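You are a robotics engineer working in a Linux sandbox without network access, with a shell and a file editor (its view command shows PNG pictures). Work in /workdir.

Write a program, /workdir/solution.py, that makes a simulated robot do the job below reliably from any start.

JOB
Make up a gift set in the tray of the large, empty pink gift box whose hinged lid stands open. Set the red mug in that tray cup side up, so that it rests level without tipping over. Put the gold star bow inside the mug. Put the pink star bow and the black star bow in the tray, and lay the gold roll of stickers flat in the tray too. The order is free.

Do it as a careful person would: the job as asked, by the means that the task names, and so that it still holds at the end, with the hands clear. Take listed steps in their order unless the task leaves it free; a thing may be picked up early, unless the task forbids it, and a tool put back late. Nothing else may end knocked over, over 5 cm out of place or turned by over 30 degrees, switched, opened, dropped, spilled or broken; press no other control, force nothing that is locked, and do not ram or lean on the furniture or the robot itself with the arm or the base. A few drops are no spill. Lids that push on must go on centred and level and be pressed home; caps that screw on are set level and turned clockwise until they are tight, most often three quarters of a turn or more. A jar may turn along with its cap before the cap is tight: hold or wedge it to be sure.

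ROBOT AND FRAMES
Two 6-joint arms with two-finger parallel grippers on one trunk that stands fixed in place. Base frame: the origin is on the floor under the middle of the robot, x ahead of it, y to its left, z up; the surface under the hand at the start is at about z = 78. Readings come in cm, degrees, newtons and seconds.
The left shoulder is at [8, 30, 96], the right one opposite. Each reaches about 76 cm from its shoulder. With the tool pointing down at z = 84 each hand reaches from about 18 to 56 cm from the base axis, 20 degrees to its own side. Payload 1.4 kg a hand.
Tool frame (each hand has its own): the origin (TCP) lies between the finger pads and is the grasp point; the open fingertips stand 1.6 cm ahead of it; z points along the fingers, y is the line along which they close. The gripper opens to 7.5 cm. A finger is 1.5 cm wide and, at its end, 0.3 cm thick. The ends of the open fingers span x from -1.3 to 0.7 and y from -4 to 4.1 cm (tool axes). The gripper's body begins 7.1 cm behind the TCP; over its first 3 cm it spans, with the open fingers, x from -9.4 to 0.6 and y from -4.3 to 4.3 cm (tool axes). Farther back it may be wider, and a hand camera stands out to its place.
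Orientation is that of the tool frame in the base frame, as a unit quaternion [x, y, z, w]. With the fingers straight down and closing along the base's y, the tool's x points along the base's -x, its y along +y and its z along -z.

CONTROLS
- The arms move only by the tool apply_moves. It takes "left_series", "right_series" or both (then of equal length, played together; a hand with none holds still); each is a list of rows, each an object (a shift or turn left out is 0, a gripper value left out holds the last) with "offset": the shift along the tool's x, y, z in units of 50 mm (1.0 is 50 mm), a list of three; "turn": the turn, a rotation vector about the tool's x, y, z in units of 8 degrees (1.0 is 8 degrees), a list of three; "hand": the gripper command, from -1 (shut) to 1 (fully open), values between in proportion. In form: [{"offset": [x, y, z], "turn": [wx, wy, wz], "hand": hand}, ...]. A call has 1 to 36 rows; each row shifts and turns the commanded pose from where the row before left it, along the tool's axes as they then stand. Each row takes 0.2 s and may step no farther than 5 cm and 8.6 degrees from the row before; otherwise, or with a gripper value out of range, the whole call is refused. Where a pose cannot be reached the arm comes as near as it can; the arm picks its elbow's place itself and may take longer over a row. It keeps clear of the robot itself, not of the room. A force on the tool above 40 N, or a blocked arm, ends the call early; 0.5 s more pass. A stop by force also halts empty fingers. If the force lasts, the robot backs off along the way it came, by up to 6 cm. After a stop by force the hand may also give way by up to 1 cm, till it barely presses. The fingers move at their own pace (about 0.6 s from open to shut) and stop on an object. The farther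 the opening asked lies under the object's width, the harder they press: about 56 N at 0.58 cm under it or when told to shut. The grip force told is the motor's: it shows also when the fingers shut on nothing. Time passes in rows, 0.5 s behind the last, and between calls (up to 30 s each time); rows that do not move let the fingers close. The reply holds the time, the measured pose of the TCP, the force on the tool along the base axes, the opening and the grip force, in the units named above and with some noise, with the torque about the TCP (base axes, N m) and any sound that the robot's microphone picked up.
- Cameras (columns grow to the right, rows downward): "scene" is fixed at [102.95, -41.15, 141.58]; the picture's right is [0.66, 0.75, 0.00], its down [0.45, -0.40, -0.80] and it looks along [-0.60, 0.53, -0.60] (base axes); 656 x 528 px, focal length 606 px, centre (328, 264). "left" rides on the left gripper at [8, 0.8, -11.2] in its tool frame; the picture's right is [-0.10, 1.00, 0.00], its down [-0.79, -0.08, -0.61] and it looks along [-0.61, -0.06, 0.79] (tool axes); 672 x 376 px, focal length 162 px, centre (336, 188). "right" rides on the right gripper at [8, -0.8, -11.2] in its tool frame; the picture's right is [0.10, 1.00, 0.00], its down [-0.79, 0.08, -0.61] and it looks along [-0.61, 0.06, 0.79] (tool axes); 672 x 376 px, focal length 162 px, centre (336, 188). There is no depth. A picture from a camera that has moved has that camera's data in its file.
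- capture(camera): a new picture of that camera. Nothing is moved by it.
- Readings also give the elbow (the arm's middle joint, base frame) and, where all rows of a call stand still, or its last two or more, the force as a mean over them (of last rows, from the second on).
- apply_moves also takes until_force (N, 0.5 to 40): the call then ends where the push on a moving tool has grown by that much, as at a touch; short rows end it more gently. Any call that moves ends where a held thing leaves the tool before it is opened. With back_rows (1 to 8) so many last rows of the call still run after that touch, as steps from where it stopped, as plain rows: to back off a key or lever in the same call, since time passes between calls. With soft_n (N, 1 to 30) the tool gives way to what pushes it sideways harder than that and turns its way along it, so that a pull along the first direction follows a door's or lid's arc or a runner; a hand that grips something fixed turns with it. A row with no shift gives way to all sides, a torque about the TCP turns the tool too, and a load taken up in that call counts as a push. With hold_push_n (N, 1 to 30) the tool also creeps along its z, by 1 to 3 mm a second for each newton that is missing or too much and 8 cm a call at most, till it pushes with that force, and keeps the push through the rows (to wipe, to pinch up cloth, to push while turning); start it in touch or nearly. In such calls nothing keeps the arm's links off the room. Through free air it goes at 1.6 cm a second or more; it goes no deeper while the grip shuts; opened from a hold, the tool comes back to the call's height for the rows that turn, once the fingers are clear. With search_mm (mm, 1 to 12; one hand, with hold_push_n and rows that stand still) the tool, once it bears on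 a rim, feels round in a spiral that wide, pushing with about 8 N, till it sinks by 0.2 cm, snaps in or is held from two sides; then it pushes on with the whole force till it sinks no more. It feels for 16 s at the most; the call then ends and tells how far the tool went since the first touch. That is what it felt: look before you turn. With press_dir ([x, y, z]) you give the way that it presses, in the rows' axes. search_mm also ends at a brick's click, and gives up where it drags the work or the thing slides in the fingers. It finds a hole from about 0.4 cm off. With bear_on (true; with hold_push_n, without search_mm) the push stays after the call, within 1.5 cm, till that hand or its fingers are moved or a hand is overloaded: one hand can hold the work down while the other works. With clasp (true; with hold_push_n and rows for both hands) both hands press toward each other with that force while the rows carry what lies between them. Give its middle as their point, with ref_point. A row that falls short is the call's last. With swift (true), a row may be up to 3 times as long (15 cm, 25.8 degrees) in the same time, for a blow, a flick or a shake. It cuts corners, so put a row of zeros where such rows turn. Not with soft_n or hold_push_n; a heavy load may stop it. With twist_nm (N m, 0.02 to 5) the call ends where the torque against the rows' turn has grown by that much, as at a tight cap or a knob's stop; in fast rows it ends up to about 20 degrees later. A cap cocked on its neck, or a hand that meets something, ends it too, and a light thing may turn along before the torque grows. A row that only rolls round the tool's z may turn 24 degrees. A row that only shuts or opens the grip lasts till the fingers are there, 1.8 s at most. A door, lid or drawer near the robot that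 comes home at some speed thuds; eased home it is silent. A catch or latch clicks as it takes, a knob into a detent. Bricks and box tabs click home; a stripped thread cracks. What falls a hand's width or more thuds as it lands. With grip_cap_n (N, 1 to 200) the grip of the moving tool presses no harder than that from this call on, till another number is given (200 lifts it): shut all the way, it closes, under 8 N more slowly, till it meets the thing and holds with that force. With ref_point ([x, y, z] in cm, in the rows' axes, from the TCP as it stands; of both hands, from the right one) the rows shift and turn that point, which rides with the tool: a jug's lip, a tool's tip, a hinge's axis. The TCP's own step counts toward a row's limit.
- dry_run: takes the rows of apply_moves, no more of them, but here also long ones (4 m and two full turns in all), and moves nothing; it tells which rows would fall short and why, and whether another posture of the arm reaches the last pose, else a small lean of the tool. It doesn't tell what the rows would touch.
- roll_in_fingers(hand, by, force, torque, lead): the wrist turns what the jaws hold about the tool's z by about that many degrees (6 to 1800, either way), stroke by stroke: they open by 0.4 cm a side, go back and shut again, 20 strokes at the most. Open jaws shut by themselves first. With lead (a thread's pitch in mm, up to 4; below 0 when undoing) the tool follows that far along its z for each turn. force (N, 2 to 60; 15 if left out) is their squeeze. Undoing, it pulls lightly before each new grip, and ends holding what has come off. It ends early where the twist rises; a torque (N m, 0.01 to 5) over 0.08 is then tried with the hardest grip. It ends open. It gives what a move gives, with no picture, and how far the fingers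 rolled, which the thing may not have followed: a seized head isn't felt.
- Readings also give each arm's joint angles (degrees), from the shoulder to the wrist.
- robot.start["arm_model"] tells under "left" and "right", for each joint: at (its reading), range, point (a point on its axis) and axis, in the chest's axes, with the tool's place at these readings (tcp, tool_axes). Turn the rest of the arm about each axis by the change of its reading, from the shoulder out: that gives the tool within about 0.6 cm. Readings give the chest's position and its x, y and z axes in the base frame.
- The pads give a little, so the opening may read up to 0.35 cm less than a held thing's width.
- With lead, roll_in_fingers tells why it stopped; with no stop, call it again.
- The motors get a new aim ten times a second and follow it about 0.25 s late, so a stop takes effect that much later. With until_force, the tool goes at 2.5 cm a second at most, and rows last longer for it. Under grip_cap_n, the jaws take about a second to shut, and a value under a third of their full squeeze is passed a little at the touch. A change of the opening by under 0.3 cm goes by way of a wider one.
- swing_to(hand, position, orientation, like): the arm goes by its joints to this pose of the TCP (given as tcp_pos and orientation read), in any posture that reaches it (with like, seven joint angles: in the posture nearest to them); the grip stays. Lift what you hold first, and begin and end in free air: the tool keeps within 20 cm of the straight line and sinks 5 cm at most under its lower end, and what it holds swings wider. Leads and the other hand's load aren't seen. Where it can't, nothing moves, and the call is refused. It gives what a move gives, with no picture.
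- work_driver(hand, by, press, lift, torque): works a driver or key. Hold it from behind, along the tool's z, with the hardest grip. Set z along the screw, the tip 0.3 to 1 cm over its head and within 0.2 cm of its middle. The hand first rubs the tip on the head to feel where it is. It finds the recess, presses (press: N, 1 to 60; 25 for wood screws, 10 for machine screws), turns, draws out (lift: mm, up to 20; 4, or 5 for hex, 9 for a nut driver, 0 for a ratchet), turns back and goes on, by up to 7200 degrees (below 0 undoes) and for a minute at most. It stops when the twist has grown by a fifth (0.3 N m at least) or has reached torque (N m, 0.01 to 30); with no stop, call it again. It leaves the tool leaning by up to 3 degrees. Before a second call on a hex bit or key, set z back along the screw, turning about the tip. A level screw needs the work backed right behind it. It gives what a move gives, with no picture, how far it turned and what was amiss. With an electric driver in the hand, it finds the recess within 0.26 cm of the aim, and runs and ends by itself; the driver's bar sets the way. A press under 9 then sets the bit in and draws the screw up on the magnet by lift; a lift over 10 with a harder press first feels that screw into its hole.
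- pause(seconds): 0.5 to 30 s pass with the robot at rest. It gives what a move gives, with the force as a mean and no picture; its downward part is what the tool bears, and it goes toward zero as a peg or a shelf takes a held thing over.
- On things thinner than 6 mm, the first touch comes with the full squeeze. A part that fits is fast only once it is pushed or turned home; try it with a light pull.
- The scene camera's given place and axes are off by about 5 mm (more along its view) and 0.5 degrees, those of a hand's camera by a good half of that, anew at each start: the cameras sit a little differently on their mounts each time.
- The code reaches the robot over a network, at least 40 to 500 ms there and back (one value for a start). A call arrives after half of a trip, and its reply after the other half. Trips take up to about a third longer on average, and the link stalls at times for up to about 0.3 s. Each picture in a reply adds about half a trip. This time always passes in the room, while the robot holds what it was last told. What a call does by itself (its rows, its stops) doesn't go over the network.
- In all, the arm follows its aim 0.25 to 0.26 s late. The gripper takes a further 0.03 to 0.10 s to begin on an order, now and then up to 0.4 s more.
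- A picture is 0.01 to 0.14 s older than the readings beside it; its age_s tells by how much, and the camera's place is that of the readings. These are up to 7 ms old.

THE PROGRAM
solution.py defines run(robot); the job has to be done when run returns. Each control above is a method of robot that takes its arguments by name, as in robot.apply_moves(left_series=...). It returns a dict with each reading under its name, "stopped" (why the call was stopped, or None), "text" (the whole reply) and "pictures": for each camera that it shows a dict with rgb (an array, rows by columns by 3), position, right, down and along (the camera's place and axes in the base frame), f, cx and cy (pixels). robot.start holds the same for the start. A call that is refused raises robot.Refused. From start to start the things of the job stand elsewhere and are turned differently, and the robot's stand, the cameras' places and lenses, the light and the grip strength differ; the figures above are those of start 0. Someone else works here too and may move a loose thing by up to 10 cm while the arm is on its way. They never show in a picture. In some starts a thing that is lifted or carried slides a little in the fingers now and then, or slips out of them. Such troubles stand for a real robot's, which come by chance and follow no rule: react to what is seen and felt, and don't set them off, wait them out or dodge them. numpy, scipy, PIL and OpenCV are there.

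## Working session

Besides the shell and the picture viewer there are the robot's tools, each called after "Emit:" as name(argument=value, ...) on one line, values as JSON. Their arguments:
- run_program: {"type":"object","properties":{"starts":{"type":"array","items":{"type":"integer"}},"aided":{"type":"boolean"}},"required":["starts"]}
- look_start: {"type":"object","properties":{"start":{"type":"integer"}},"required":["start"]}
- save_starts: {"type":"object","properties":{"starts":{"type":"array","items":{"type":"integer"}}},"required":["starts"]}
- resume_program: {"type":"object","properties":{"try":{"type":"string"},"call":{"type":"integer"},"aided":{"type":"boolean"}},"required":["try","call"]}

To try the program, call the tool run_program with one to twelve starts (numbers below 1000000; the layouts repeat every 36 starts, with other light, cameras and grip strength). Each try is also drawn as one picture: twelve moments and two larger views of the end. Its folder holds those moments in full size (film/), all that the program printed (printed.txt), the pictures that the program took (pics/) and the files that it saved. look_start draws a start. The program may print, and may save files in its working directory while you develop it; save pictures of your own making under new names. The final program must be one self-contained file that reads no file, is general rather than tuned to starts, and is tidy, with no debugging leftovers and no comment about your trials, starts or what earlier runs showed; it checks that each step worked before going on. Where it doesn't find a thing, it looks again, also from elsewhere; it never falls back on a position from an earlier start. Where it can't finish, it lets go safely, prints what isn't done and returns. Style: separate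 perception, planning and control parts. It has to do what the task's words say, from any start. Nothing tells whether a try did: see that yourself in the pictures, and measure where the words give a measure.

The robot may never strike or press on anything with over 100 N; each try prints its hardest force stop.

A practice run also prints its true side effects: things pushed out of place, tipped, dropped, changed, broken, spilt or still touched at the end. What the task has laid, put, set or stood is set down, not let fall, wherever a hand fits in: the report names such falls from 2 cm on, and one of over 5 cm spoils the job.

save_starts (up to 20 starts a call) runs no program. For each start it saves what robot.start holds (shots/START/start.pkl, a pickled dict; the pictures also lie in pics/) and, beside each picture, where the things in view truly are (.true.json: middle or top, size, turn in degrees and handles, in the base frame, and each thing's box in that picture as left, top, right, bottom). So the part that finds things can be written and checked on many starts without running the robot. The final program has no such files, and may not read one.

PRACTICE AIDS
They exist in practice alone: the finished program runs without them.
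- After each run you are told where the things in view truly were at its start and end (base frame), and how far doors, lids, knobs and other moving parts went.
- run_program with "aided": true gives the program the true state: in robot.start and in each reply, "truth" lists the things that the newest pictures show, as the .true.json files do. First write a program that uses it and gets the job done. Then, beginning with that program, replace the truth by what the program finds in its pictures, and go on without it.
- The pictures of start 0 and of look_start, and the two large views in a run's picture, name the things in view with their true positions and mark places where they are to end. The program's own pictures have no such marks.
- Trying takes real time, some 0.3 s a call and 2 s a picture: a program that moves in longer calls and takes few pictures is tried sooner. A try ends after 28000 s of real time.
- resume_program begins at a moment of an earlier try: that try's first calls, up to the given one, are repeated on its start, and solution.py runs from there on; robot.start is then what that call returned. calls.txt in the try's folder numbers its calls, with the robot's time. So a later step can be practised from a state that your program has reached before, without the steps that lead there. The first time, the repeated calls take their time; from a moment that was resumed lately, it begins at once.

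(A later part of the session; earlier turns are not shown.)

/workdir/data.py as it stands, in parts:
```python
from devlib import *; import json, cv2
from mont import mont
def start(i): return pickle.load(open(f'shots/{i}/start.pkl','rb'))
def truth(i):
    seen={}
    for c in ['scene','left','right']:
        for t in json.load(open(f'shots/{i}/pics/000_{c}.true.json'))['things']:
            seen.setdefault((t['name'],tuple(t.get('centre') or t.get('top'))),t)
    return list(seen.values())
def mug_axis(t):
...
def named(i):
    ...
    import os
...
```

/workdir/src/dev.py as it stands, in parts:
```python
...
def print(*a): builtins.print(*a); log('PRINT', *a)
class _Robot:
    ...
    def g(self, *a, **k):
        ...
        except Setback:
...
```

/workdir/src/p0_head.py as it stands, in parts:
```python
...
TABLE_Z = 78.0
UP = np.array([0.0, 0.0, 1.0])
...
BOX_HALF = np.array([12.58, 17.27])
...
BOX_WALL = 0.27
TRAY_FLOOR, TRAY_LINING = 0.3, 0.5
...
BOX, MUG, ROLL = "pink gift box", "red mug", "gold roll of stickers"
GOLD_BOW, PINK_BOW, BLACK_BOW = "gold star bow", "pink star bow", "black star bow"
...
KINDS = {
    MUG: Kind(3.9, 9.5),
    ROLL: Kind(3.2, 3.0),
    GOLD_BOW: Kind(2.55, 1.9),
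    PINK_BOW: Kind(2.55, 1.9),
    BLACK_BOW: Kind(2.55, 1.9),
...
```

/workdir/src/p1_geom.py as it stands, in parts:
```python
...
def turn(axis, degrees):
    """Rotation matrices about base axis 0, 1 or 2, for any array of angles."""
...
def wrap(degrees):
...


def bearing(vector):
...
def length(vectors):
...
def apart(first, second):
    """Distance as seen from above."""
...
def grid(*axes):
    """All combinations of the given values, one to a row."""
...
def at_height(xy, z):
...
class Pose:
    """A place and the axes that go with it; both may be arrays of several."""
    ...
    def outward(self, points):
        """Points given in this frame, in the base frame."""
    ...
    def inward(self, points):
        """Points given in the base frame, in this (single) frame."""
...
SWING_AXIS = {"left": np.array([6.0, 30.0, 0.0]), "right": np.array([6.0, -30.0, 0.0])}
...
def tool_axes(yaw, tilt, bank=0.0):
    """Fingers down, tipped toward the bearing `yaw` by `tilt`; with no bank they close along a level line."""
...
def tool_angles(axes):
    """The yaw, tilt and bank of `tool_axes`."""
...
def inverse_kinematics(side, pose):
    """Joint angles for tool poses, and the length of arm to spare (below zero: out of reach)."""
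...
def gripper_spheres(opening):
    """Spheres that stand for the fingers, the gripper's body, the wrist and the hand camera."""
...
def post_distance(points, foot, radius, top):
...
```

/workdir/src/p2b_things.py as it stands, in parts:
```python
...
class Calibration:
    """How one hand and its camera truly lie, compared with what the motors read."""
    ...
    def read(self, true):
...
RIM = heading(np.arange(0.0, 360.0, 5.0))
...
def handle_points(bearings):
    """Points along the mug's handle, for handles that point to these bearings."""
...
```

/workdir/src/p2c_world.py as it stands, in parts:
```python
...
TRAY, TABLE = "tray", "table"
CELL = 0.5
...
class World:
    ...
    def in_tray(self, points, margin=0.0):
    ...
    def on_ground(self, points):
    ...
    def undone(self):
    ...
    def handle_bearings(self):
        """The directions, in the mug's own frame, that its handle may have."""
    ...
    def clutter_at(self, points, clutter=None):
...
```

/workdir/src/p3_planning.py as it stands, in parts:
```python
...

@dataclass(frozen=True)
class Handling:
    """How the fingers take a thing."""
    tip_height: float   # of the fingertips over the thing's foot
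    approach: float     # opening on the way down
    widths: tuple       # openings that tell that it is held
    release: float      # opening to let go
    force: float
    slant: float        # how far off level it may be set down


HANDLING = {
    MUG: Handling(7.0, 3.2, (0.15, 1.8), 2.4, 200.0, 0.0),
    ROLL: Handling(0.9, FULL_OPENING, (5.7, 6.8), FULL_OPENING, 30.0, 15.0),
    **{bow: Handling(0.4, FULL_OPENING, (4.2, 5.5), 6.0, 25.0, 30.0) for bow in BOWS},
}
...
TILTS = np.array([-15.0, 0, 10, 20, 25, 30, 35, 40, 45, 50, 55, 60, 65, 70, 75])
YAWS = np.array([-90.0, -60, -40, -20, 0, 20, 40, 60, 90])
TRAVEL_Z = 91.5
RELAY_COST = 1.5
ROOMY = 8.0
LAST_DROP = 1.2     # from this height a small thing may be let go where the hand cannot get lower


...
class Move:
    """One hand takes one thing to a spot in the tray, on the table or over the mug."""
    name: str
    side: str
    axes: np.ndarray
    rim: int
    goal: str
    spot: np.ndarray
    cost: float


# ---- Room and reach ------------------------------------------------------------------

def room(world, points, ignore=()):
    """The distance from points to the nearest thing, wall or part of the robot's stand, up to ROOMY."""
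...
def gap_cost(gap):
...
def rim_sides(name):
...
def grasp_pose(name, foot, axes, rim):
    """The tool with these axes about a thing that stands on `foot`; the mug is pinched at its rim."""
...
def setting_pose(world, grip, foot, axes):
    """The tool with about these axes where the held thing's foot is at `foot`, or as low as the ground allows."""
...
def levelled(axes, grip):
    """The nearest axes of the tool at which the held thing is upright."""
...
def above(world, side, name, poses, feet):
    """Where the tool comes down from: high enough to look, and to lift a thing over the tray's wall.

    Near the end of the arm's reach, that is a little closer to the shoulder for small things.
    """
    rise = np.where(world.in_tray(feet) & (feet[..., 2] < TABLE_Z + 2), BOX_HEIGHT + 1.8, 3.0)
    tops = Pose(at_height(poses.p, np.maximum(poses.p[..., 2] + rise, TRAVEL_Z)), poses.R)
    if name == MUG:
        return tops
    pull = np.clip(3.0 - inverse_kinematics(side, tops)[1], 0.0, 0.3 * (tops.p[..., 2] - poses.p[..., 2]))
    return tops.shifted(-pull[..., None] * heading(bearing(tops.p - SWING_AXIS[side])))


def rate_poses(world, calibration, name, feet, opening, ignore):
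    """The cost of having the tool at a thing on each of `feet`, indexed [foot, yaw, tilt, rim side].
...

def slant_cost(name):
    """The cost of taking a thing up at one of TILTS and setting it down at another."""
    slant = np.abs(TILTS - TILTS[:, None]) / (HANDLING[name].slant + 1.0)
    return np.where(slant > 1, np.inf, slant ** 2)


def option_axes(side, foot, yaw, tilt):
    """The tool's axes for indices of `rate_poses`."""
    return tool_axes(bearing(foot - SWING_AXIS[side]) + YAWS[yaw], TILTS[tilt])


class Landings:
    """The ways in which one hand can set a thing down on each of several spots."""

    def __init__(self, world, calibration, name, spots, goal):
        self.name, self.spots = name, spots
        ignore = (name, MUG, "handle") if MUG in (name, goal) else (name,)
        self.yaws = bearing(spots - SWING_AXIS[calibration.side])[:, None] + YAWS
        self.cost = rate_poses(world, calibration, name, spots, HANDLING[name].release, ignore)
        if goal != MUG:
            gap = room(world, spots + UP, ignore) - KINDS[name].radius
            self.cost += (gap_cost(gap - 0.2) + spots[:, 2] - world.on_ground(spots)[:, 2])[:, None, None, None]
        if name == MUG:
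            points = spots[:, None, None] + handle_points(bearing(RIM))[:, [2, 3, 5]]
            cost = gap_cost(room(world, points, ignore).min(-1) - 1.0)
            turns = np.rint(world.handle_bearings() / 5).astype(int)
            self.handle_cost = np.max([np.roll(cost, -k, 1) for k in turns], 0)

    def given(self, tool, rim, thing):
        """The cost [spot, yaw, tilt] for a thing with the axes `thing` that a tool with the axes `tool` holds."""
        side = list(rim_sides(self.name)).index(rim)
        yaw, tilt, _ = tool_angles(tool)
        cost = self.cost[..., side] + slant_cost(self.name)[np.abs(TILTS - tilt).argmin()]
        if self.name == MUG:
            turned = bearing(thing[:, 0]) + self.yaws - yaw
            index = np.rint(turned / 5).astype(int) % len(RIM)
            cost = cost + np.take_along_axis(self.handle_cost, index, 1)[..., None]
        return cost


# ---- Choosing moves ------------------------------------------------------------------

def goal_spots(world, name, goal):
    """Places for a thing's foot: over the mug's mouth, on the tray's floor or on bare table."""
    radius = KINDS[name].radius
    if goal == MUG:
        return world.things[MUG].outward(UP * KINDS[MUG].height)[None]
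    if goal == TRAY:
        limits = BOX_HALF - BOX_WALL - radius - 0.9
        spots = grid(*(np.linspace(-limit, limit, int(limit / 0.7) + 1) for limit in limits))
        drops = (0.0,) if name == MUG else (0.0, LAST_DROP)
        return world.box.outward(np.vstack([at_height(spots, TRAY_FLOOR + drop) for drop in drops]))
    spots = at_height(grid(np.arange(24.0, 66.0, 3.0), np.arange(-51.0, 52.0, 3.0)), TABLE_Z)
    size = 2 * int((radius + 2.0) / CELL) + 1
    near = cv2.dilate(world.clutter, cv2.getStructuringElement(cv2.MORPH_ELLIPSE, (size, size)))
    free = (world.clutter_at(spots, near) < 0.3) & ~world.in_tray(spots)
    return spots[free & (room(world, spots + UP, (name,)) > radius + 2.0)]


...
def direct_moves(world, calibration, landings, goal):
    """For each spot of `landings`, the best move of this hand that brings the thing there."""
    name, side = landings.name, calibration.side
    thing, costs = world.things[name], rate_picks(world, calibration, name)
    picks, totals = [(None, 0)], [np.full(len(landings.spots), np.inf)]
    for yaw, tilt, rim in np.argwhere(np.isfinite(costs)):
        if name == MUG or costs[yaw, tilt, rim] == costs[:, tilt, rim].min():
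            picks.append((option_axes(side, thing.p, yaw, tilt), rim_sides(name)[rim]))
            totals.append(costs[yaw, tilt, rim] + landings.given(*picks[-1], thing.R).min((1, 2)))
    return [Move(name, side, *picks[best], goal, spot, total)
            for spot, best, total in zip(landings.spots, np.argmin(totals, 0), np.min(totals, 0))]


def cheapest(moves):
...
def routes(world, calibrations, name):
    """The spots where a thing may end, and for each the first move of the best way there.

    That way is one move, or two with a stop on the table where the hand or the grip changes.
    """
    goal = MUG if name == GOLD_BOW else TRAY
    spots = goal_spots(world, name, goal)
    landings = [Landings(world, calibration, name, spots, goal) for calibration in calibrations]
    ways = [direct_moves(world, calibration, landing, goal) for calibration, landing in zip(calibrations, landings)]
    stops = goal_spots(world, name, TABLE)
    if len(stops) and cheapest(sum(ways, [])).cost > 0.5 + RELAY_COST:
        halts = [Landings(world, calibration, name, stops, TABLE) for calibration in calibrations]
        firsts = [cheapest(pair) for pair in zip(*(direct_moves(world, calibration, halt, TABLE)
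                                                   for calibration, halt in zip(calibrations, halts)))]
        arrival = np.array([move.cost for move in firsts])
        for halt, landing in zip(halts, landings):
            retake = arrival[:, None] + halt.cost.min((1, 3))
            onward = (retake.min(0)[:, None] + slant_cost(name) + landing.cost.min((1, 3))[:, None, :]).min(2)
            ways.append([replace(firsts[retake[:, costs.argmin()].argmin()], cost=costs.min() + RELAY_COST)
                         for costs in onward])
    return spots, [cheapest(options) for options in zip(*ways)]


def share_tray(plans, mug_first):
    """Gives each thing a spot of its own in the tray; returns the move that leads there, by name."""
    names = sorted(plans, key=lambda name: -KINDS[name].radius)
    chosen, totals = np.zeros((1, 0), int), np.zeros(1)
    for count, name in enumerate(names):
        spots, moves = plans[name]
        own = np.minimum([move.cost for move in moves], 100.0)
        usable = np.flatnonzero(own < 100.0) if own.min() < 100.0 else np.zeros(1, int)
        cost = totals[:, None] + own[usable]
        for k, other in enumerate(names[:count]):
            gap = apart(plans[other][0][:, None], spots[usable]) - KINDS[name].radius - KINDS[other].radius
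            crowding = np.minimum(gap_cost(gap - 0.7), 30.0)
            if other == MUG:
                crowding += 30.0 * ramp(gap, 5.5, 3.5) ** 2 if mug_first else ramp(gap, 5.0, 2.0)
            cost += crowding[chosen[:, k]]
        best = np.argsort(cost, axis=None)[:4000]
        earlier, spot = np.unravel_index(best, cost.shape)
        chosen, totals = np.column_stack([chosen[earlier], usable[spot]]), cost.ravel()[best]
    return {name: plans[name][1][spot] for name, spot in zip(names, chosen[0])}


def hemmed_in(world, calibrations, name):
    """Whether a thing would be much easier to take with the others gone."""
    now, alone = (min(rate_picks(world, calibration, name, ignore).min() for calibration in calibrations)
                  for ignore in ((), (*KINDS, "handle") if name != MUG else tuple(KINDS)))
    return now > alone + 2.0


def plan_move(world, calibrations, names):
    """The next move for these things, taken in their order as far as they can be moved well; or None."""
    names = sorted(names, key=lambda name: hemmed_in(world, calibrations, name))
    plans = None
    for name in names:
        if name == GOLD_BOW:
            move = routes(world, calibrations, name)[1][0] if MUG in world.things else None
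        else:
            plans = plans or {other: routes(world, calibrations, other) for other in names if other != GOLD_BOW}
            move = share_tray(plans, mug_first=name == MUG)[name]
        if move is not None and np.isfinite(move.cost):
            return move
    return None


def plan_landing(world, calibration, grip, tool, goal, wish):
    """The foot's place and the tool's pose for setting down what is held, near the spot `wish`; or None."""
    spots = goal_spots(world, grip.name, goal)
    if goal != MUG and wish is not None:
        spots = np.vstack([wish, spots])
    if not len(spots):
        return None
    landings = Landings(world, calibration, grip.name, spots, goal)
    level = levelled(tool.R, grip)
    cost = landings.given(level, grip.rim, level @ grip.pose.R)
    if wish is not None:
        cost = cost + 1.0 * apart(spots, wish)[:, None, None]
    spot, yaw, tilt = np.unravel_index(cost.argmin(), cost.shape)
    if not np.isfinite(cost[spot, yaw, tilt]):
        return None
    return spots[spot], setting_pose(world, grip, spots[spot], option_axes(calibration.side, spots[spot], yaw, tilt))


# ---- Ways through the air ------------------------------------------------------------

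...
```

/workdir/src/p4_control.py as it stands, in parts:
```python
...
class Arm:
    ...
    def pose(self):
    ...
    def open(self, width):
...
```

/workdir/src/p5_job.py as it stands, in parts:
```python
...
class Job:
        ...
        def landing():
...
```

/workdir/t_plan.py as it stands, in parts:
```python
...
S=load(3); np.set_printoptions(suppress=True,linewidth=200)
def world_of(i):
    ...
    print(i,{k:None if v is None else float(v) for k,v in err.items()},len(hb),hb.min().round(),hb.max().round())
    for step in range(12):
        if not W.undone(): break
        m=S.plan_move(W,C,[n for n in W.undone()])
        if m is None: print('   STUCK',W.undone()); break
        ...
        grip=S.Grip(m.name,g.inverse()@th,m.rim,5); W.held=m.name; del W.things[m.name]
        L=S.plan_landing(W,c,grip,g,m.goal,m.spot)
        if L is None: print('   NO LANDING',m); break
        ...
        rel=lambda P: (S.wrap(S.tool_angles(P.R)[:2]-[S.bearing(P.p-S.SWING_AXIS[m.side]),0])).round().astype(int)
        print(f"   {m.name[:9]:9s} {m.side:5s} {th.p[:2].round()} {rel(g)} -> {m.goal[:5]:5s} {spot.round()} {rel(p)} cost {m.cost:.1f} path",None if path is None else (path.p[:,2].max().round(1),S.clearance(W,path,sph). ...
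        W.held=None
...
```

```bash
cd /workdir && cat > /tmp/a.py <<'EOF'
import sys; sys.path.insert(0,'/workdir')
from t_plan import *
W,_,_=world_of(3); C=[S.Calibration(s) for s in S.SIDES]
names=[S.ROLL,S.PINK_BOW,S.BLACK_BOW,S.MUG]
plans={n:S.routes(W,C,n) for n in names}
for n,m in S.share_tray(plans,False).items(): print(n,m.side,m.goal,m.spot.round(1),round(m.cost,1))
for n in names[:3]:
    spots,moves=plans[n]; c=np.array([m.cost for m in moves]); L=W.box.inward(spots)
    xs=np.unique(L[:,0].round(2)); ys=np.unique(L[:,1].round(2))[::-1]; print(n,ys.round(0))
    for z in np.unique(L[:,2].round(2)):
        for x in xs:
            row=[c[(abs(L[:,0]-x)<.1)&(abs(L[:,1]-y)<.1)&(abs(L[:,2]-z)<.1)][0] for y in ys]
            if np.isfinite(row).any(): print(z,round(77+x,1),' '.join('  . ' if v>99 else f'{v:4.1f}' for v in row))
EOF
python /tmp/a.py
```

```text
red mug left table [39.  9. 78.] 9.3
gold roll of stickers right tray [ 73.1 -18.2  79.5] 3.5
pink star bow right tray [ 73.6 -26.   78.3] 4.6
black star bow right tray [ 74.2 -10.3  79.5] 6.0
gold roll of stickers [ 13.  11.  10.   9.   7.   6.   4.   3.   1.   0.  -1.  -3.  -4.  -6.  -7.  -9. -10. -11. -13.]
0.3 71.8   .    .    .    .    .    .    .    .    .    .    .    .   5.1  4.5  4.1  3.8  4.3   .    . 
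0.3 73.3   .    .    .    .    .    .    .    .    .   5.0  4.6  4.2  4.0  3.7  3.6  2.9  4.1  4.1   . 
0.3 74.8   .    .    .    .    .    .    .    .    .    .    .   6.3  6.0  5.3  4.9  4.6   .    .    . 
1.5 70.3   .    .    .    .    .    .    .    .    .   6.1  6.0  6.0  6.2  5.7  5.3  4.9  4.5   .    . 
1.5 71.8   .    .    .    .    .   7.1  6.7  6.4  5.5  5.3  5.2  4.8  4.4  4.1  3.8  3.6  4.5  5.0   . 
1.5 73.3   .    .    .    .    .   6.6  6.0  5.6  5.4  4.5  4.1  3.8  3.5  3.4  3.2  3.1  3.6  5.1   . 
1.5 74.8   .    .    .    .    .    .    .    .   6.5  6.0  5.6  5.2  4.9  4.7  4.5  4.2  5.2  5.3   . 
pink star bow [ 14.  12.  11.   9.   8.   6.   5.   4.   2.   1.  -1.  -2.  -4.  -5.  -6.  -8.  -9. -11. -12. -14.]
0.3 71.1   .    .    .    .    .    .    .    .    .    .    .    .    .    .    .   5.2  4.8  4.4   .    . 
0.3 72.6   .    .    .    .    .    .    .    .    .    .    .    .   5.2  4.8  4.5  4.2  4.0  4.6  4.9   . 
0.3 74.0   .    .    .    .    .    .    .    .    .    .    .   4.8  4.4  4.1  3.8  3.6  3.5  4.3  4.6   . 
1.5 71.1   .    .    .    .    .    .    .    .    .    .    .   6.4  6.2  6.1  6.1  4.9  4.6  5.0   .    . 
1.5 72.6   .    .    .    .    .    .    .    .   6.0  5.6  5.3  5.0  4.8  4.2  4.0  3.7  3.5  4.4  4.8   . 
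1.5 74.0   .    .    .    .    .    .    .   6.1  5.6  5.2  5.0  4.7  4.4  4.1  3.9  3.7  3.5  4.4  5.0   . 
1.5 75.5   .    .    .    .    .    .    .    .    .    .    .    .    .    .    .    .    .   6.7   .    . 
black star bow [ 14.  12.  11.   9.   8.   6.   5.   4.   2.   1.  -1.  -2.  -4.  -5.  -6.  -8.  -9. -11. -12. -14.]
0.3 71.1   .    .    .    .    .    .    .    .    .    .    .    .    .    .    .   5.2  4.7  4.4   .    . 
0.3 72.6   .    .    .    .    .    .    .    .    .    .    .    .   5.1  4.8  4.4  4.1  3.9  4.5  4.9   . 
0.3 74.0   .    .    .    .    .    .    .    .    .    .    .   4.7  4.3  4.0  3.8  3.5  3.4  4.3  4.6   . 
1.5 71.1   .    .    .    .    .    .    .    .    .    .    .   6.3  6.2  6.1  6.0  4.8  4.5  4.9   .    . 
1.5 72.6   .    .    .    .    .    .    .    .   5.9  5.5  5.2  4.9  4.8  4.2  3.9  3.7  3.5  4.3  4.8   . 
1.5 74.0   .    .    .    .    .    .    .   6.0  5.5  5.2  4.9  4.7  4.4  4.0  3.8  3.6  3.4  4.3  4.9   . 
1.5 75.5   .    .    .    .    .    .    .    .    .    .    .    .    .    .    .    .    .   6.6   .    . 
```

```bash
cd /workdir && cat > /tmp/a.py <<'EOF'
import sys; sys.path.insert(0,'/workdir')
from t_plan import *
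W,_,_=world_of(3); C=[S.Calibration(s) for s in S.SIDES]
W.bow_in_mug=True; del W.things[S.GOLD_BOW]
W.things[S.ROLL]=S.Pose(np.array([73.1,-18.2,78.3]),np.eye(3))
names=[S.PINK_BOW,S.BLACK_BOW,S.MUG]
plans={n:S.routes(W,C,n) for n in names}
for n,m in S.share_tray(plans,False).items(): print(n,m.side,m.goal,m.spot.round(1),round(m.cost,1))
for n in names[1:2]:
    spots,moves=plans[n]; c=np.array([m.cost for m in moves]); L=W.box.inward(spots)
    xs=np.unique(L[:,0].round(2)); ys=np.unique(L[:,1].round(2))[::-1]; print(n,ys.round(0))
    for z in np.unique(L[:,2].round(2)):
        for x in xs:
            row=[c[(abs(L[:,0]-x)<.1)&(abs(L[:,1]-y)<.1)&(abs(L[:,2]-z)<.1)][0] for y in ys]
            if np.isfinite(row).any(): print(z,round(77+x,1),' '.join('  . ' if v>99 else f'{v:4.1f}' for v in row))
f=np.array([74.2,-10.3,79.5]); P=S.grasp_pose(S.BLACK_BOW,f,S.tool_axes(16,55),0); sp=S.gripper_spheres(6)
c=P.outward(sp[:,:3]); g=S.room(W,c,(S.BLACK_BOW,))-sp[:,3]
for k in np.argsort(g)[:5]: print(sp[k],c[k],g[k])
print(S.inverse_kinematics('right',P))
EOF
python /tmp/a.py
```

```text
red mug left table [39.  9. 78.] 9.3
pink star bow right tray [ 74.2 -10.3  79.5] 7.1
black star bow right tray [ 72.1 -26.   79.5] 4.9
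black star bow [ 14.  12.  11.   9.   8.   6.   5.   4.   2.   1.  -1.  -2.  -4.  -5.  -6.  -8.  -9. -11. -12. -14.]
0.3 72.6   .    .    .    .    .    .    .    .    .    .    .    .    .    .    .    .    .    .   5.3   . 
1.5 72.6   .    .    .    .    .    .    .    .    .    .    .    .    .    .    .    .    .    .   4.9   . 
1.5 74.0   .    .    .    .    .    .    .   7.0   .    .    .    .    .    .    .    .    .    .   5.8   . 
[ 0.13333333 -3.56666667 -1.8         0.56666667] [ 73.05437842 -14.33890302  82.23243084] 0.5765012580068509
[ 0.33333333 -3.36666667 -0.6         0.36666667] [ 73.83388291 -13.90732382  81.38030871] 0.7910793379540273
[-0.8  3.  -8.   1.6] [66.8769589  -9.27894994 86.55314665] 0.9547059057474225
[-0.1125 -3.8125 -3.2     0.8125] [ 72.15529393 -14.85245163  83.23681273] 1.144204557717511
[  3.3    0.   -11.85   0.9 ] [ 62.41174202 -13.68022858  85.40289255] 1.1505017848726915
(array([16.13391488, 80.23235035, 27.59175823, 17.17596496, -0.10969662, -0.07681052]), np.float64(0.3747717067721723))
```

```bash
cd /workdir && python - <<'EOF'
p='src/p3_planning.py'; s=open(p).read()
s=s.replace("""LAST_DROP = 1.2     # from this height a small thing may be let go where the hand cannot get lower
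""","""# Heights over the tray's floor at which a small thing may be let go where the hand cannot get lower, and their costs.
DROPS, DROP_COSTS = (0.0, 1.3, 3.0), (0.0, 1.3, 14.0)
""")
s=s.replace("""    spot: np.ndarray
    cost: float
""","""    spot: np.ndarray
    cost: float
    arrival: np.ndarray   # spheres for the hand that brings the thing to its last place
""")
s=s.replace("""            self.cost += (gap_cost(gap - 0.2) + spots[:, 2] - world.on_ground(spots)[:, 2])[:, None, None, None]
""","""            drop = np.interp(spots[:, 2] - world.on_ground(spots)[:, 2], DROPS, DROP_COSTS)
            self.cost += (gap_cost(gap - 0.2) + drop)[:, None, None, None]
""")
s=s.replace("""        if name == MUG:
            points = spots[:, None, None] + handle_points""","""        yaw, tilt, rim = np.unravel_index(self.cost.reshape(len(spots), -1).argmin(1), self.cost.shape[1:])
        poses = grasp_pose(name, spots, option_axes(calibration.side, spots, yaw, tilt), rim_sides(name)[rim])
        spheres = gripper_spheres(HANDLING[name].release)
        self.hands = np.dstack([poses.outward(spheres[:, :3]), np.tile(spheres[:, 3], (len(spots), 1))])
        if name == MUG:
            points = spots[:, None, None] + handle_points""")
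s=s.replace("""        drops = (0.0,) if name == MUG else (0.0, LAST_DROP)
""","""        drops = DROPS[:1] if name == MUG else DROPS
""")
s=s.replace("""    return [Move(name, side, *picks[best], goal, spot, total)
            for spot, best, total in zip(landings.spots, np.argmin(totals, 0), np.min(totals, 0))]
""","""    return [Move(name, side, *picks[best], goal, spot, total, hand)
            for spot, best, total, hand in zip(landings.spots, np.argmin(totals, 0), np.min(totals, 0), landings.hands)]
""")
s=s.replace("""            ways.append([replace(firsts[retake[:, costs.argmin()].argmin()], cost=costs.min() + RELAY_COST)
                         for costs in onward])
    return spots, [cheapest(options) for options in zip(*ways)]
""","""            ways.append([replace(firsts[retake[:, costs.argmin()].argmin()], cost=costs.min() + RELAY_COST, arrival=hand)
                         for costs, hand in zip(onward, landing.hands)])
    moves = [cheapest(options) for options in zip(*ways)]
    usable = [k for k in np.argsort([move.cost for move in moves])[:300] if np.isfinite(moves[k].cost)]
    return spots[usable], [moves[k] for k in usable]
""")
a=s.index("def share_tray("); b=s.index("def hemmed_in(")
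s=s[:a]+'''def share_tray(plans):
    """Gives each thing, in the order of their coming, a spot of its own; returns the move for the first."""
    names = list(plans)
    chosen, totals = np.zeros((1, 0), int), np.zeros(1)
    for count, name in enumerate(names):
        spots, moves = plans[name]
        hands = np.array([move.arrival for move in moves])
        cost = totals[:, None] + [move.cost for move in moves]
        for k, other in enumerate(names[:count]):
            kind, taken = KINDS[other], np.unique(chosen[:, k])
            crowding = np.zeros((len(plans[other][0]), len(spots)))
            for index, foot in zip(taken, plans[other][0][taken]):
                between = apart(foot, spots) - KINDS[name].radius - kind.radius - 0.5
                beside = post_distance(hands[..., :3], foot, kind.radius, TABLE_Z + TRAY_FLOOR + kind.height)
                crowding[index] = gap_cost(np.minimum(between, (beside - hands[..., 3]).min(1) - 0.3))
            cost += np.minimum(crowding, 30.0)[chosen[:, k]]
        best = np.argsort(cost, axis=None)[:20000]
        earlier, spot = np.unravel_index(best, cost.shape)
        chosen, totals = np.column_stack([chosen[earlier], spot]), cost.ravel()[best]
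    return plans[names[0]][1][chosen[0, 0]]


'''+s[b:]
a=s.index("def plan_move("); b=s.index("def plan_landing(")
s=s[:a]+'''def plan_move(world, calibrations, names):
    """The next move for these things, taken in their order as far as they can be moved well; or None."""
    plans = {}
    for name in sorted(names, key=lambda name: hemmed_in(world, calibrations, name)):
        if name == GOLD_BOW and (plans or MUG not in world.things):
            continue
        spots, moves = routes(world, calibrations, name)
        if moves and name == GOLD_BOW:
            return moves[0]
        if moves:
            plans[name] = spots, moves
    return share_tray(plans) if plans else None


'''+s[b:]
open(p,'w').write(s)
EOF
cat > allplan.sh <<'EOF'
(python t_plan.py $(seq 0 2 35) > /tmp/pa.txt 2>&1 &) ; python t_plan.py $(seq 1 2 35) > /tmp/pb.txt 2>&1; while pgrep -f t_plan.py >/dev/null; do sleep 2; done
cat /tmp/pa.txt /tmp/pb.txt | sed 's/np.float64//g' > /tmp/plan.txt
python - <<'PY'
import re
t=open('/tmp/plan.txt').read()
for b in sorted(re.split(r'\n(?=\d)',t),key=lambda b:int(b.split()[0])):
    L=b.split('\n'); costs=[float(x) for x in re.findall(r'cost ([\d.]+)',b)]
    bad=[l[:100] for l in L[1:] if re.search(r'STUCK|NO LAND|None$|Error|cost ([7-9]|\d\d)',l)]
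    print(L[0].split()[0],len(costs),costs,L[-1] if L[-1] else L[-2]); [print(x) for x in bad]
PY
EOF
bash allplan.sh
```

```text
0 5 [0.7, 2.4, 3.4, 4.4, 1.7]    t 12.1
1 5 [1.1, 2.4, 0.6, 0.9, 2.1]    t 20.1
2 5 [0.8, 2.5, 3.1, 5.2, 3.0]    t 13.1
3 12 [2.7, 4.1, 6.0, 4.7, 8.4, 5.3, 5.3, 5.3, 5.3, 5.3, 5.3, 5.3]    t 20.3
   red mug   left  [76. 14.] [-3 65] -> table [39.  9. 78.] [-5 65] cost 8.4 path ((91.5), (3.0))
4 5 [1.7, 0.8, 0.7, 0.3, 0.6]    t 61.4
5 5 [0.9, 2.1, 0.7, 1.2, 1.7]    t 23.9
6 5 [0.3, 1.1, 0.8, 3.0, 1.6]    t 24.0
7 6 [0.6, 2.4, 4.7, 2.8, 3.9, 2.4]    t 18.4
8 6 [1.0, 0.7, 0.6, 6.0, 0.1, 1.2]    t 34.6
9 5 [1.0, 4.5, 2.9, 5.6, 3.6]    t 14.5
10 5 [0.6, 1.1, 1.0, 1.2, 2.4]    t 20.0
11 5 [0.7, 2.3, 0.5, 0.7, 1.4]    t 21.4
12 5 [0.9, 2.0, 3.9, 4.1, 1.8]    t 14.0
13 5 [0.7, 2.4, 3.7, 4.2, 2.0]    t 12.9
14 6 [3.1, 1.6, 1.2, 1.3, 10.5, 3.3]    t 24.9
   red mug   left  [75.  5.] [-3 70] -> table [30.  3. 78.] [-6 70] cost 10.5 path ((100.0), (2.2))
15 5 [2.3, 4.6, 4.4, 17.6, 3.7]    t 10.0
   black sta right [ 37. -24.] [ 0 45] -> tray  [ 74. -32.  81.] [20 60] cost 17.6 path ((91.5), (3.
16 5 [0.6, 2.5, 1.6, 6.6, 4.6]    t 19.0
17 5 [1.1, 5.3, 4.0, 4.7, 5.8]    t 8.4
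18 5 [0.6, 1.0, 1.5, 1.2, 2.4]    t 26.9
19 5 [0.9, 0.2, 0.4, 0.5, 0.1]    t 63.3
20 5 [0.7, 2.9, 1.7, 1.6, 4.5]    t 17.7
21 12 [1.0, 3.7, 5.6, 4.5, 6.1, 5.3, 5.3, 5.3, 5.3, 5.3, 5.3, 5.3]    t 21.1
22 5 [0.5, 3.5, 2.0, 2.0, 4.6]    t 19.6
23 6 [1.5, 1.7, 2.2, 2.1, 0.1, 1.8]    t 30.2
24 5 [0.2, 2.9, 3.2, 3.8, 2.0]    t 13.1
25 5 [0.5, 1.2, 0.6, 3.9, 1.3]    t 25.5
26 6 [1.3, 2.4, 3.4, 5.6, 3.4, 1.7]    t 17.8
27 5 [0.6, 2.6, 3.2, 5.1, 1.8]    t 15.4
28 5 [0.7, 3.4, 2.9, 5.1, 3.2]    t 17.0
29 5 [1.0, 3.0, 0.6, 1.5, 1.5]    t 24.7
30 12 [1.6, 4.0, 5.8, 4.5, 7.0, 5.3, 5.3, 5.3, 5.3, 5.3, 5.3, 5.3]    t 22.8
   red mug   left  [73. 22.] [-3 55] -> table [45. 18. 78.] [-5 55] cost 7.0 path ((91.5), (3.0))
31 5 [0.3, 0.3, 0.2, 2.2, 1.0]    t 32.1
32 5 [0.4, 3.7, 1.1, 1.6, 1.7]    t 23.8
33 6 [0.4, 2.5, 3.3, 1.0, 1.7, 3.9]    t 25.2
34 5 [1.1, 0.6, 0.7, 0.7, 2.2]    t 38.8
35 5 [0.8, 0.9, 0.5, 2.6, 2.0]    t 33.3
```

```bash
cd /workdir && grep -A8 -E "^(3|15) " /tmp/plan.txt | cut -c1-110; cat > /tmp/a.py <<'EOF'
import sys; sys.path.insert(0,'/workdir')
from t_plan import *
W,_,_=world_of(3); C=[S.Calibration(s) for s in S.SIDES]
W.bow_in_mug=True; del W.things[S.GOLD_BOW]
def table(W):
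  spots=S.goal_spots(W,S.MUG,S.TRAY)
  for c_ in C:
    Ld=S.Landings(W,c_,S.MUG,spots,S.TRAY); c=Ld.cost.min((1,2,3)); L=W.box.inward(spots)
    xs=np.unique(L[:,0].round(2)); ys=np.unique(L[:,1].round(2))[::-1]; print(c_.side,(ys-14).round(0))
    for x in xs:
        row=[c[(abs(L[:,0]-x)<.1)&(abs(L[:,1]-y)<.1)][0] for y in ys]
        if np.isfinite(row).any(): print(round(77+x,1),' '.join('  . ' if v>99 else f'{v:4.1f}' for v in row))
table(W)
for n,p in ((S.ROLL,(73.6,-24.6)),(S.PINK_BOW,(74.2,-10.3)),(S.BLACK_BOW,(73.9,-17.4))): W.things[n]=S.Pose(np.array([*p,78.3]),np.eye(3))
table(W)
EOF
python /tmp/a.py
```

```text
3 {'red mu': 0.4, 'gold r': 0.5, 'gold s': 0.6, 'pink s': 0.5, 'black ': 1.1} 3 -2.0 8.0
   gold star left  [49. 20.] [-20  45] -> red m [76. 14. 88.] [ 0 65] cost 2.7 path ((94.0), (2.4))
   gold roll right [ 43. -22.] [-41  45] -> tray  [ 73. -25.  78.] [-20  50] cost 4.1 path ((91.5), (3.0))
   pink star right [49.  7.] [ 0 40] -> tray  [ 74. -10.  80.] [ 0 55] cost 6.0 path ((91.5), (3.0))
   black sta right [37. 20.] [20 40] -> tray  [ 72. -17.  80.] [ 0 50] cost 4.7 path ((91.5), (3.0))
   red mug   left  [76. 14.] [-3 65] -> table [39.  9. 78.] [-5 65] cost 8.4 path ((91.5), (3.0))
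   red mug   left  [39.  9.] [-5 20] -> table [42. 30. 78.] [-6 20] cost 5.3 path ((91.5), (3.0))
   red mug   left  [42. 30.] [-6 20] -> table [39.  9. 78.] [-5 20] cost 5.3 path ((91.5), (3.0))
   red mug   left  [39.  9.] [-5 20] -> table [42. 30. 78.] [-6 20] cost 5.3 path ((91.5), (3.0))
--
15 {'red mu': 0.6, 'gold r': 1.5, 'gold s': 1.3, 'pink s': 1.5, 'black ': 2.1} 2 -4.0 1.0
   gold star right [52.  4.] [-20  45] -> red m [ 75. -16.  88.] [ 0 60] cost 2.3 path ((94.0), (2.6))
   gold roll right [ 48. -52.] [41 45] -> tray  [ 73. -45.  80.] [ 0 50] cost 4.6 path ((91.5), (3.0))
   pink star right [ 56. -17.] [ 0 35] -> tray  [ 71. -37.  80.] [ 0 45] cost 4.4 path ((91.5), (3.0))
   black sta right [ 37. -24.] [ 0 45] -> tray  [ 74. -32.  81.] [20 60] cost 17.6 path ((91.5), (3.0))
   red mug   right [ 75. -16.] [-17  65] -> tray  [ 72. -55.  78.] [-17  65] cost 3.7 path ((100.0), (2.6))
   t 10.0
17 {'red mu': 0.4, 'gold r': 0.7, 'gold s': 0.8, 'pink s': 0.7, 'black ': 1.1} 3 -7.0 3.0
   gold star left  [55. 25.] [-20  35] -> red m [69. 25. 88.] [ 0 45] cost 1.1 path ((94.0), (2.7))
left [ -2.  -3.  -5.  -6.  -8.  -9. -10. -12. -13. -15. -16. -18. -19. -20. -22. -23. -25. -26.]
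69.5  4.3  4.5  4.0  4.5  5.0  5.7  6.4   .    .    .    .    .    .    .    .    .    .    . 
71.0  4.4  2.8  3.0  3.6  4.2   .    .    .    .    .    .    .    .    .    .    .    .    . 
72.5  5.4  3.7  4.3   .    .    .    .    .    .    .    .    .    .    .    .    .    .    . 
right [ -2.  -3.  -5.  -6.  -8.  -9. -10. -12. -13. -15. -16. -18. -19. -20. -22. -23. -25. -26.]
69.5  3.4  3.4  3.3  3.2  3.1  3.1  3.1  2.9  2.9  2.9  2.8  2.8  2.8  2.7  2.7  2.7  2.7  2.6
71.0  3.7  1.6  1.4  1.3  1.3  1.2  1.1  1.0  1.0  1.0  0.9  0.9  0.8  0.8  0.8  0.8  0.8  2.8
72.5  4.1  1.8  1.6  1.6  1.5  1.4  1.3  1.3  1.2  1.1  1.1  1.0  1.0  1.0  1.0  0.9  0.9  3.0
74.0  5.4  2.6  2.2  1.9  1.7  1.6  1.6  1.5  1.4  1.3  1.3  1.3  1.2  1.2  1.1  1.1  1.1  3.1
75.5   .   4.0  3.5  3.2  2.7  2.3  2.0  1.8  1.7  1.6  1.6  1.5  1.4  1.4  1.3  1.3  1.3  3.3
77.0   .    .    .    .    .    .   5.3  4.7  4.4  4.1  3.7  3.4  3.1  2.9  2.8  2.7  2.6  4.9
left [ -2.  -3.  -5.  -6.  -8.  -9. -10. -12. -13. -15. -16. -18. -19. -20. -22. -23. -25. -26.]
69.5  4.3  4.5  4.1   .    .    .    .    .    .    .    .    .    .    .    .    .    .    . 
71.0  4.4  3.8   .    .    .    .    .    .    .    .    .    .    .    .    .    .    .    . 
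72.5  5.4  5.9   .    .    .    .    .    .    .    .    .    .    .    .    .    .    .    . 
right [ -2.  -3.  -5.  -6.  -8.  -9. -10. -12. -13. -15. -16. -18. -19. -20. -22. -23. -25. -26.]
69.5  3.4  3.4  3.4   .    .    .    .    .    .    .    .    .    .    .    .    .    .    . 
71.0  3.7  2.6   .    .    .    .    .    .    .    .    .    .    .    .    .    .    .    . 
72.5  4.1  3.9   .    .    .    .    .    .    .    .    .    .    .    .    .    .    .    . 
74.0  5.4  5.2   .    .    .    .    .    .    .    .    .    .    .    .    .    .    .    . 
75.5   .   6.2   .    .    .    .    .    .    .    .    .    .    .    .    .    .    .    . 
```

```bash
cd /workdir && python - <<'EOF'
p='src/p3_planning.py'; s=open(p).read()
a=s.index("@dataclass\nclass Move"); b=s.index("# ---- Room and reach")
s=s[:a]+'''@dataclass
class Move:
    """One hand takes one thing to a place in the tray, on the table or over the mug."""
    name: str
    side: str
    axes: np.ndarray   # of the tool as it takes the thing
    rim: int
    goal: str
    wish: Pose         # of the thing as it is set down
    cost: float


'''+s[b:]
a=s.index("def slant_cost("); b=s.index("# ---- Ways through the air")
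s=s[:a]+'''def option_axes(side, foot, yaw, tilt):
    """The tool's axes for indices of `rate_poses`."""
    return tool_axes(bearing(foot - SWING_AXIS[side]) + YAWS[yaw], TILTS[tilt])


def slanted(name, held):
    """The costs of holding a thing at each tilt, if it need not stay quite level."""
    slant = np.abs(TILTS - TILTS[:, None]) / (HANDLING[name].slant + 1.0)
    return (held[:, :, None] + np.where(slant > 1, np.inf, slant ** 2)[..., None]).min(1)


def only(shape, *index):
    """Costs that allow just one choice."""
    costs = np.full(shape, np.inf)
    costs[index] = 0.0
    return costs


class Places:
    """The ways in which one hand can take a thing from each of several spots, or set it down there.

    Costs of its standing are indexed [spot, turn] and costs of its being held [turn, tilt, rim side];
    the turn of a held thing counts from the tool's yaw. Only the mug, with its handle, has more than one turn.
    """

    def __init__(self, world, calibration, name, spots, goal=None):
        self.name, self.side, self.spots = name, calibration.side, spots
        self.turns = np.arange(24 if name == MUG else 1)
        self.yaws = self.turn_of(bearing(spots - SWING_AXIS[self.side])[:, None] + YAWS)
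        self.standing = np.zeros((len(spots), len(self.turns)))
        self.holding = np.zeros((len(self.turns), 1, len(rim_sides(name))))
        if goal is None:
            self.cost = rate_poses(world, calibration, name, spots, HANDLING[name].approach, (name,))
            return
        ignore = (name, MUG, "handle") if MUG in (name, goal) else (name,)
        self.cost = rate_poses(world, calibration, name, spots, HANDLING[name].release, ignore)
        if goal != MUG:
            gap = room(world, spots + UP, ignore) - KINDS[name].radius
            drop = np.interp(spots[:, 2] - world.on_ground(spots)[:, 2], DROPS, DROP_COSTS)
            self.standing += (gap_cost(gap - 0.2) + drop)[:, None]
        if name == MUG:
            handles = 15.0 * self.turns[:, None] + world.handle_bearings()
            gaps = room(world, spots[:, None, None] + handle_points(bearing(RIM))[:, [2, 3, 5]], ignore).min(-1)
            self.standing += gap_cost(gaps[:, np.rint(handles / 5).astype(int) % len(RIM)].min(-1) - 1.2)
            from_pinch = np.abs(wrap(handles[..., None] - 90.0 * rim_sides(name))).min(1)
            self.holding += np.where(from_pinch < 50.0, np.inf, 0.0)[:, None] if goal == TABLE else 0.0

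    def turn_of(self, degrees):
        return np.rint(np.asarray(degrees) / 15.0).astype(int) % len(self.turns)

    def to_hand(self, standing):
        """The least costs of being held, given those of standing here."""
        turns = (self.turns + self.yaws[..., None]) % len(self.turns)
        ways = np.take_along_axis((standing + self.standing)[:, None], turns, 2)
        return (ways[..., None, None] + self.cost[:, :, None]).min((0, 1))

    def from_hand(self, held):
        """The least costs of standing here, given those of being held."""
        ways = held[(self.turns - self.yaws[..., None]) % len(self.turns)]
        return (ways + self.cost[:, :, None]).min((1, 3, 4)) + self.standing

    def hand_spheres(self, spot):
        """The room that the hand takes at these spots, in its best pose there."""
        yaw, tilt, rim = np.unravel_index(self.cost[spot].reshape(len(spot), -1).argmin(1), self.cost.shape[1:])
        feet, spheres = self.spots[spot], gripper_spheres(HANDLING[self.name].release)
        poses = grasp_pose(self.name, feet, option_axes(self.side, feet, yaw, tilt), rim_sides(self.name)[rim])
        return np.dstack([poses.outward(spheres[:, :3]), np.tile(spheres[:, 3], (len(spot), 1))])


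# ---- Choosing moves ------------------------------------------------------------------

def goal_spots(world, name, goal):
    """Places for a thing's foot: over the mug's mouth, on the tray's floor or on bare table."""
    radius = KINDS[name].radius
    if goal == MUG:
        return world.things[MUG].outward(UP * KINDS[MUG].height)[None]
    if goal == TRAY:
        limits = BOX_HALF - BOX_WALL - radius - 0.9
        spots = grid(*(np.linspace(-limit, limit, int(limit / 0.7) + 1) for limit in limits))
        spots = world.box.outward(at_height(spots, TRAY_FLOOR))
        far = np.min([apart(spots, axis) for axis in SWING_AXIS.values()], 0) > 57.0
        return np.vstack([spots] + [spots[far] + drop * UP for drop in DROPS[1:] if name != MUG])
    spots = at_height(grid(np.arange(24.0, 66.0, 3.0), np.arange(-51.0, 52.0, 3.0)), TABLE_Z)
    size = 2 * int((radius + 2.0) / CELL) + 1
    near = cv2.dilate(world.clutter, cv2.getStructuringElement(cv2.MORPH_ELLIPSE, (size, size)))
    free = (world.clutter_at(spots, near) < 0.3) & ~world.in_tray(spots)
    return spots[free & (room(world, spots + UP, (name,)) > radius + 2.0)]


class Routes:
    """The best ways of bringing a thing to each spot where it may end.

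    A way is one move, or more with stops on the table, where the hand or the grip changes.
    """

    def __init__(self, world, calibrations, name, stop_cost):
        self.name, self.thing = name, world.things[name]
        self.goal = MUG if name == GOLD_BOW else TRAY
        spots, stops = goal_spots(world, name, self.goal), goal_spots(world, name, TABLE)
        self.picks = [Places(world, calibration, name, self.thing.p[None]) for calibration in calibrations]
        self.ends = [Places(world, calibration, name, spots, self.goal) for calibration in calibrations]
        start = only(self.picks[0].standing.shape, 0, self.picks[0].turn_of(bearing(self.thing.R[:, 0])))
        held = [slanted(name, pick.to_hand(start)) for pick in self.picks]
        totals = [self._arrive(self.ends, held).min(-1)]
        if len(stops) and totals[0].min() > 0.5 + stop_cost:
            self.halts = [Places(world, calibration, name, stops, TABLE) for calibration in calibrations]
            self.first_stop = self._arrive(self.halts, held).min(0)
            for _ in range(2):
                standing = self._arrive(self.halts, held).min(0) + stop_cost
                held = [slanted(name, halt.to_hand(standing) + halt.holding) for halt in self.halts]
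                totals.append(self._arrive(self.ends, held).min(-1))
        totals = np.vstack(totals)
        order = np.argsort(totals.min(0))[:300]
        self.index = order[np.isfinite(totals.min(0)[order])]
        self.spots, self.costs = spots[self.index], totals.min(0)[self.index]
        self.stops, self.hands = np.divmod(totals.argmin(0)[self.index], len(calibrations))

    @staticmethod
    def _arrive(places, held):
        return np.array([place.from_hand(costs) for place, costs in zip(places, held)])

    def hand_spheres(self):
        return np.array([end.hand_spheres(self.index) for end in self.ends])[self.hands, np.arange(len(self.index))]

    def first_move(self, choice):
        """The move that begins the way to one of the spots."""
        name, goal, places = self.name, self.goal, self.ends
        ahead = only(places[0].standing.shape, self.index[choice])
        for _ in range(self.stops[choice]):
            held = [slanted(name, place.to_hand(ahead)) + halt.holding for place, halt in zip(places, self.halts)]
            goal, places, ahead = TABLE, self.halts, self._arrive(self.halts, held).min(0)
        if goal == TABLE:
            ahead = only(ahead.shape, *np.unravel_index((self.first_stop + ahead).argmin(), ahead.shape))
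        spot, facing = np.unravel_index(ahead.argmin(), ahead.shape)
        now = self.picks[0].turn_of(bearing(self.thing.R[:, 0]))
        costs = np.array([pick.cost[0] + slanted(name, place.to_hand(ahead))[(now - pick.yaws[0]) % len(pick.turns)]
                          for pick, place in zip(self.picks, places)])
        hand, yaw, tilt, rim = np.unravel_index(costs.argmin(), costs.shape)
        side = self.picks[hand].side
        return Move(name, side, option_axes(side, self.thing.p, yaw, tilt), rim_sides(name)[rim], goal,
                    Pose(places[hand].spots[spot], turn(2, 15.0 * facing)), self.costs[choice])


def share_tray(routes):
    """Gives each thing, in the order of their coming, a spot of its own; returns the move for the first."""
    chosen, totals = np.zeros((1, 0), int), np.zeros(1)
    for count, route in enumerate(routes):
        hands = route.hand_spheres()
        cost = totals[:, None] + route.costs
        for k, other in enumerate(routes[:count]):
            kind, taken = KINDS[other.name], np.unique(chosen[:, k])
            crowding = np.zeros((len(other.spots), len(route.spots)))
            for index, foot in zip(taken, other.spots[taken]):
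                between = apart(foot, route.spots) - KINDS[route.name].radius - kind.radius - 0.5
                beside = post_distance(hands[..., :3], foot, kind.radius, TABLE_Z + TRAY_FLOOR + kind.height)
                crowding[index] = gap_cost(np.minimum(between, (beside - hands[..., 3]).min(1) - 0.3))
            cost += np.minimum(crowding, 30.0)[chosen[:, k]]
        best = np.argsort(cost, axis=None)[:20000]
        earlier, spot = np.unravel_index(best, cost.shape)
        chosen, totals = np.column_stack([chosen[earlier], spot]), cost.ravel()[best]
    return routes[0].first_move(chosen[0, 0])


def hemmed_in(world, calibrations, name):
    """Whether a thing would be much easier to take with the others gone."""
    foot, opening = world.things[name].p[None], HANDLING[name].approach
    now, alone = (min(rate_poses(world, calibration, name, foot, opening, ignore).min() for calibration in calibrations)
                  for ignore in ((name,), (*KINDS, "handle") if name != MUG else tuple(KINDS)))
    return now > alone + 2.0


def plan_move(world, calibrations, names, stops_made):
    """The next move for these things, taken in their order as far as they can be moved well; or None."""
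    routes = []
    for name in sorted(names, key=lambda name: hemmed_in(world, calibrations, name)):
        if name == GOLD_BOW and (routes or MUG not in world.things):
            continue
        route = Routes(world, calibrations, name, STOP_COST * 3 ** stops_made[name])
        if len(route.spots) and name == GOLD_BOW:
            return route.first_move(0)
        if len(route.spots):
            routes.append(route)
    return share_tray(routes) if routes else None


def plan_landing(world, calibration, grip, tool, goal, wish):
    """The foot's place and the tool's pose for setting down what is held, near the pose `wish`; or None."""
    name, spots = grip.name, goal_spots(world, grip.name, goal)
    if goal != MUG and wish is not None:
        spots = np.vstack([wish.p, spots])
    if not len(spots):
        return None
    places = Places(world, calibration, name, spots, goal)
    level = levelled(tool.R, grip)
    yaw, tilt, _ = tool_angles(level)
    facing = bearing(level @ grip.pose.R[:, 0]) - yaw + bearing(spots - SWING_AXIS[places.side])[:, None] + YAWS
    cost = np.take_along_axis(places.standing, places.turn_of(facing), 1)
    if wish is not None:
        cost += 2.0 * length(spots - wish.p)[:, None]
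        if name == MUG and goal == TABLE:
            cost += (wrap(facing - bearing(wish.R[:, 0])) / 15.0) ** 2
    tilts = slanted(name, only((1, len(TILTS), 1), 0, np.abs(TILTS - tilt).argmin()))[0, :, 0]
    cost = cost[..., None] + tilts + places.cost[..., list(rim_sides(name)).index(grip.rim)]
    spot, yaw, tilt = np.unravel_index(cost.argmin(), cost.shape)
    if not np.isfinite(cost[spot, yaw, tilt]):
        return None
    return spots[spot], setting_pose(world, grip, spots[spot], option_axes(places.side, spots[spot], yaw, tilt))


'''+s[b:]
s=s.replace("RELAY_COST = 1.5","STOP_COST = 1.5")
open(p,'w').write(s)
p='t_plan.py'; s=open(p).read()
s=s.replace("S.plan_move(W,C,[n for n in W.undone()])","S.plan_move(W,C,[n for n in W.undone()],made)").replace("    for step in range(12):","    made={n:0 for n in S.KINDS}\n    for step in range(12):")
s=s.replace("m.goal,m.spot)","m.goal,m.wish); made[m.name]+=m.goal==S.TABLE").replace("{spot.round()}","{spot.round(1)}")
open(p,'w').write(s)
EOF
bash allplan.sh
```

```text
0 5 [0.7, 2.4, 3.4, 4.4, 1.7]    t 19.1
1 5 [1.1, 2.4, 0.6, 0.9, 2.3]    t 28.4
2 5 [0.8, 8.0, 1.6, 2.6, 2.2]    t 20.3
   gold roll right [ 53. -21.] [ 0 45] -> tray  [ 76.9 -17.8  79.6] [ 0 60] cost 8.0 path ((91.5), (
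3 6 [2.7, 4.1, 6.0, 4.7, 9.6, 4.4]    t 14.4
   red mug   left  [76. 14.] [-3 65] -> table [39.  9. 78.] [-63  65] cost 9.6 path ((91.5), (3.0))
4 5 [1.7, 0.8, 0.7, 0.3, 0.6]    t 50.9
5 5 [0.9, 2.1, 0.8, 1.2, 1.3]    t 28.6
6 5 [0.3, 1.1, 0.8, 3.0, 1.8]    t 30.5
7 6 [0.6, 2.4, 4.7, 2.8, 3.9, 2.6]    t 25.1
8 6 [1.0, 0.7, 0.6, 6.0, 0.1, 1.2]    t 44.6
9 5 [1.0, 4.5, 2.9, 5.6, 3.6]    t 20.4
10 5 [0.6, 1.1, 1.0, 1.2, 2.4]    t 29.7
11 5 [0.7, 2.3, 0.5, 0.7, 1.4]    t 28.6
12 5 [0.9, 2.0, 3.9, 4.1, 1.8]    t 20.1
13 5 [0.7, 2.4, 3.7, 4.2, 2.1]    t 20.4
14 6 [3.1, 1.6, 1.2, 1.3, 10.5, 3.3]    t 31.0
   red mug   left  [75.  5.] [-3 70] -> table [30.  3. 78.] [-6 70] cost 10.5 path ((100.0), (2.2))
15 5 [2.3, 4.6, 4.4, 17.6, 4.0]    t 16.5
   black sta right [ 37. -24.] [ 0 45] -> tray  [ 74.5 -31.8  81.3] [20 60] cost 17.6 path ((91.5), 
16 5 [0.6, 2.5, 1.6, 6.6, 4.6]    t 22.2
17 5 [1.1, 5.3, 4.0, 4.7, 5.8]    t 12.9
18 5 [0.6, 1.0, 1.5, 1.2, 2.4]    t 29.1
19 5 [0.9, 0.2, 0.4, 0.5, 0.2]    t 48.9
20 5 [0.7, 2.9, 1.7, 1.6, 4.5]    t 18.7
21 6 [1.0, 3.7, 5.6, 4.5, 6.9, 4.3]    t 13.8
22 5 [0.5, 3.5, 2.0, 2.0, 4.3]    t 19.8
23 6 [1.5, 1.7, 2.2, 2.1, 0.1, 1.6]    t 31.1
24 5 [0.2, 2.9, 3.2, 3.8, 2.0]    t 20.2
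25 5 [0.5, 1.2, 0.6, 3.9, 1.3]    t 29.4
26 6 [1.3, 2.4, 3.4, 5.6, 3.4, 1.7]    t 21.2
27 5 [0.6, 2.6, 3.2, 5.1, 1.8]    t 19.3
28 5 [0.7, 3.4, 2.9, 5.1, 3.2]    t 19.0
29 5 [1.0, 3.0, 0.6, 1.4, 1.6]    t 26.0
30 4 [1.6, 4.0, 5.8, 4.5]    t 14.0
   NO LANDING Move(name='red mug', side='left', axes=array([[-0.30432526,  0.45637502,  0.83612677],
31 5 [0.3, 0.3, 0.2, 2.2, 1.0]    t 32.3
32 5 [0.4, 3.7, 1.1, 1.6, 1.8]    t 26.5
33 6 [0.4, 2.5, 3.3, 1.0, 1.7, 3.9]    t 28.6
34 5 [1.1, 0.6, 0.7, 0.7, 2.2]    t 29.4
35 5 [0.8, 0.9, 0.5, 2.0, 2.7]    t 28.9
```

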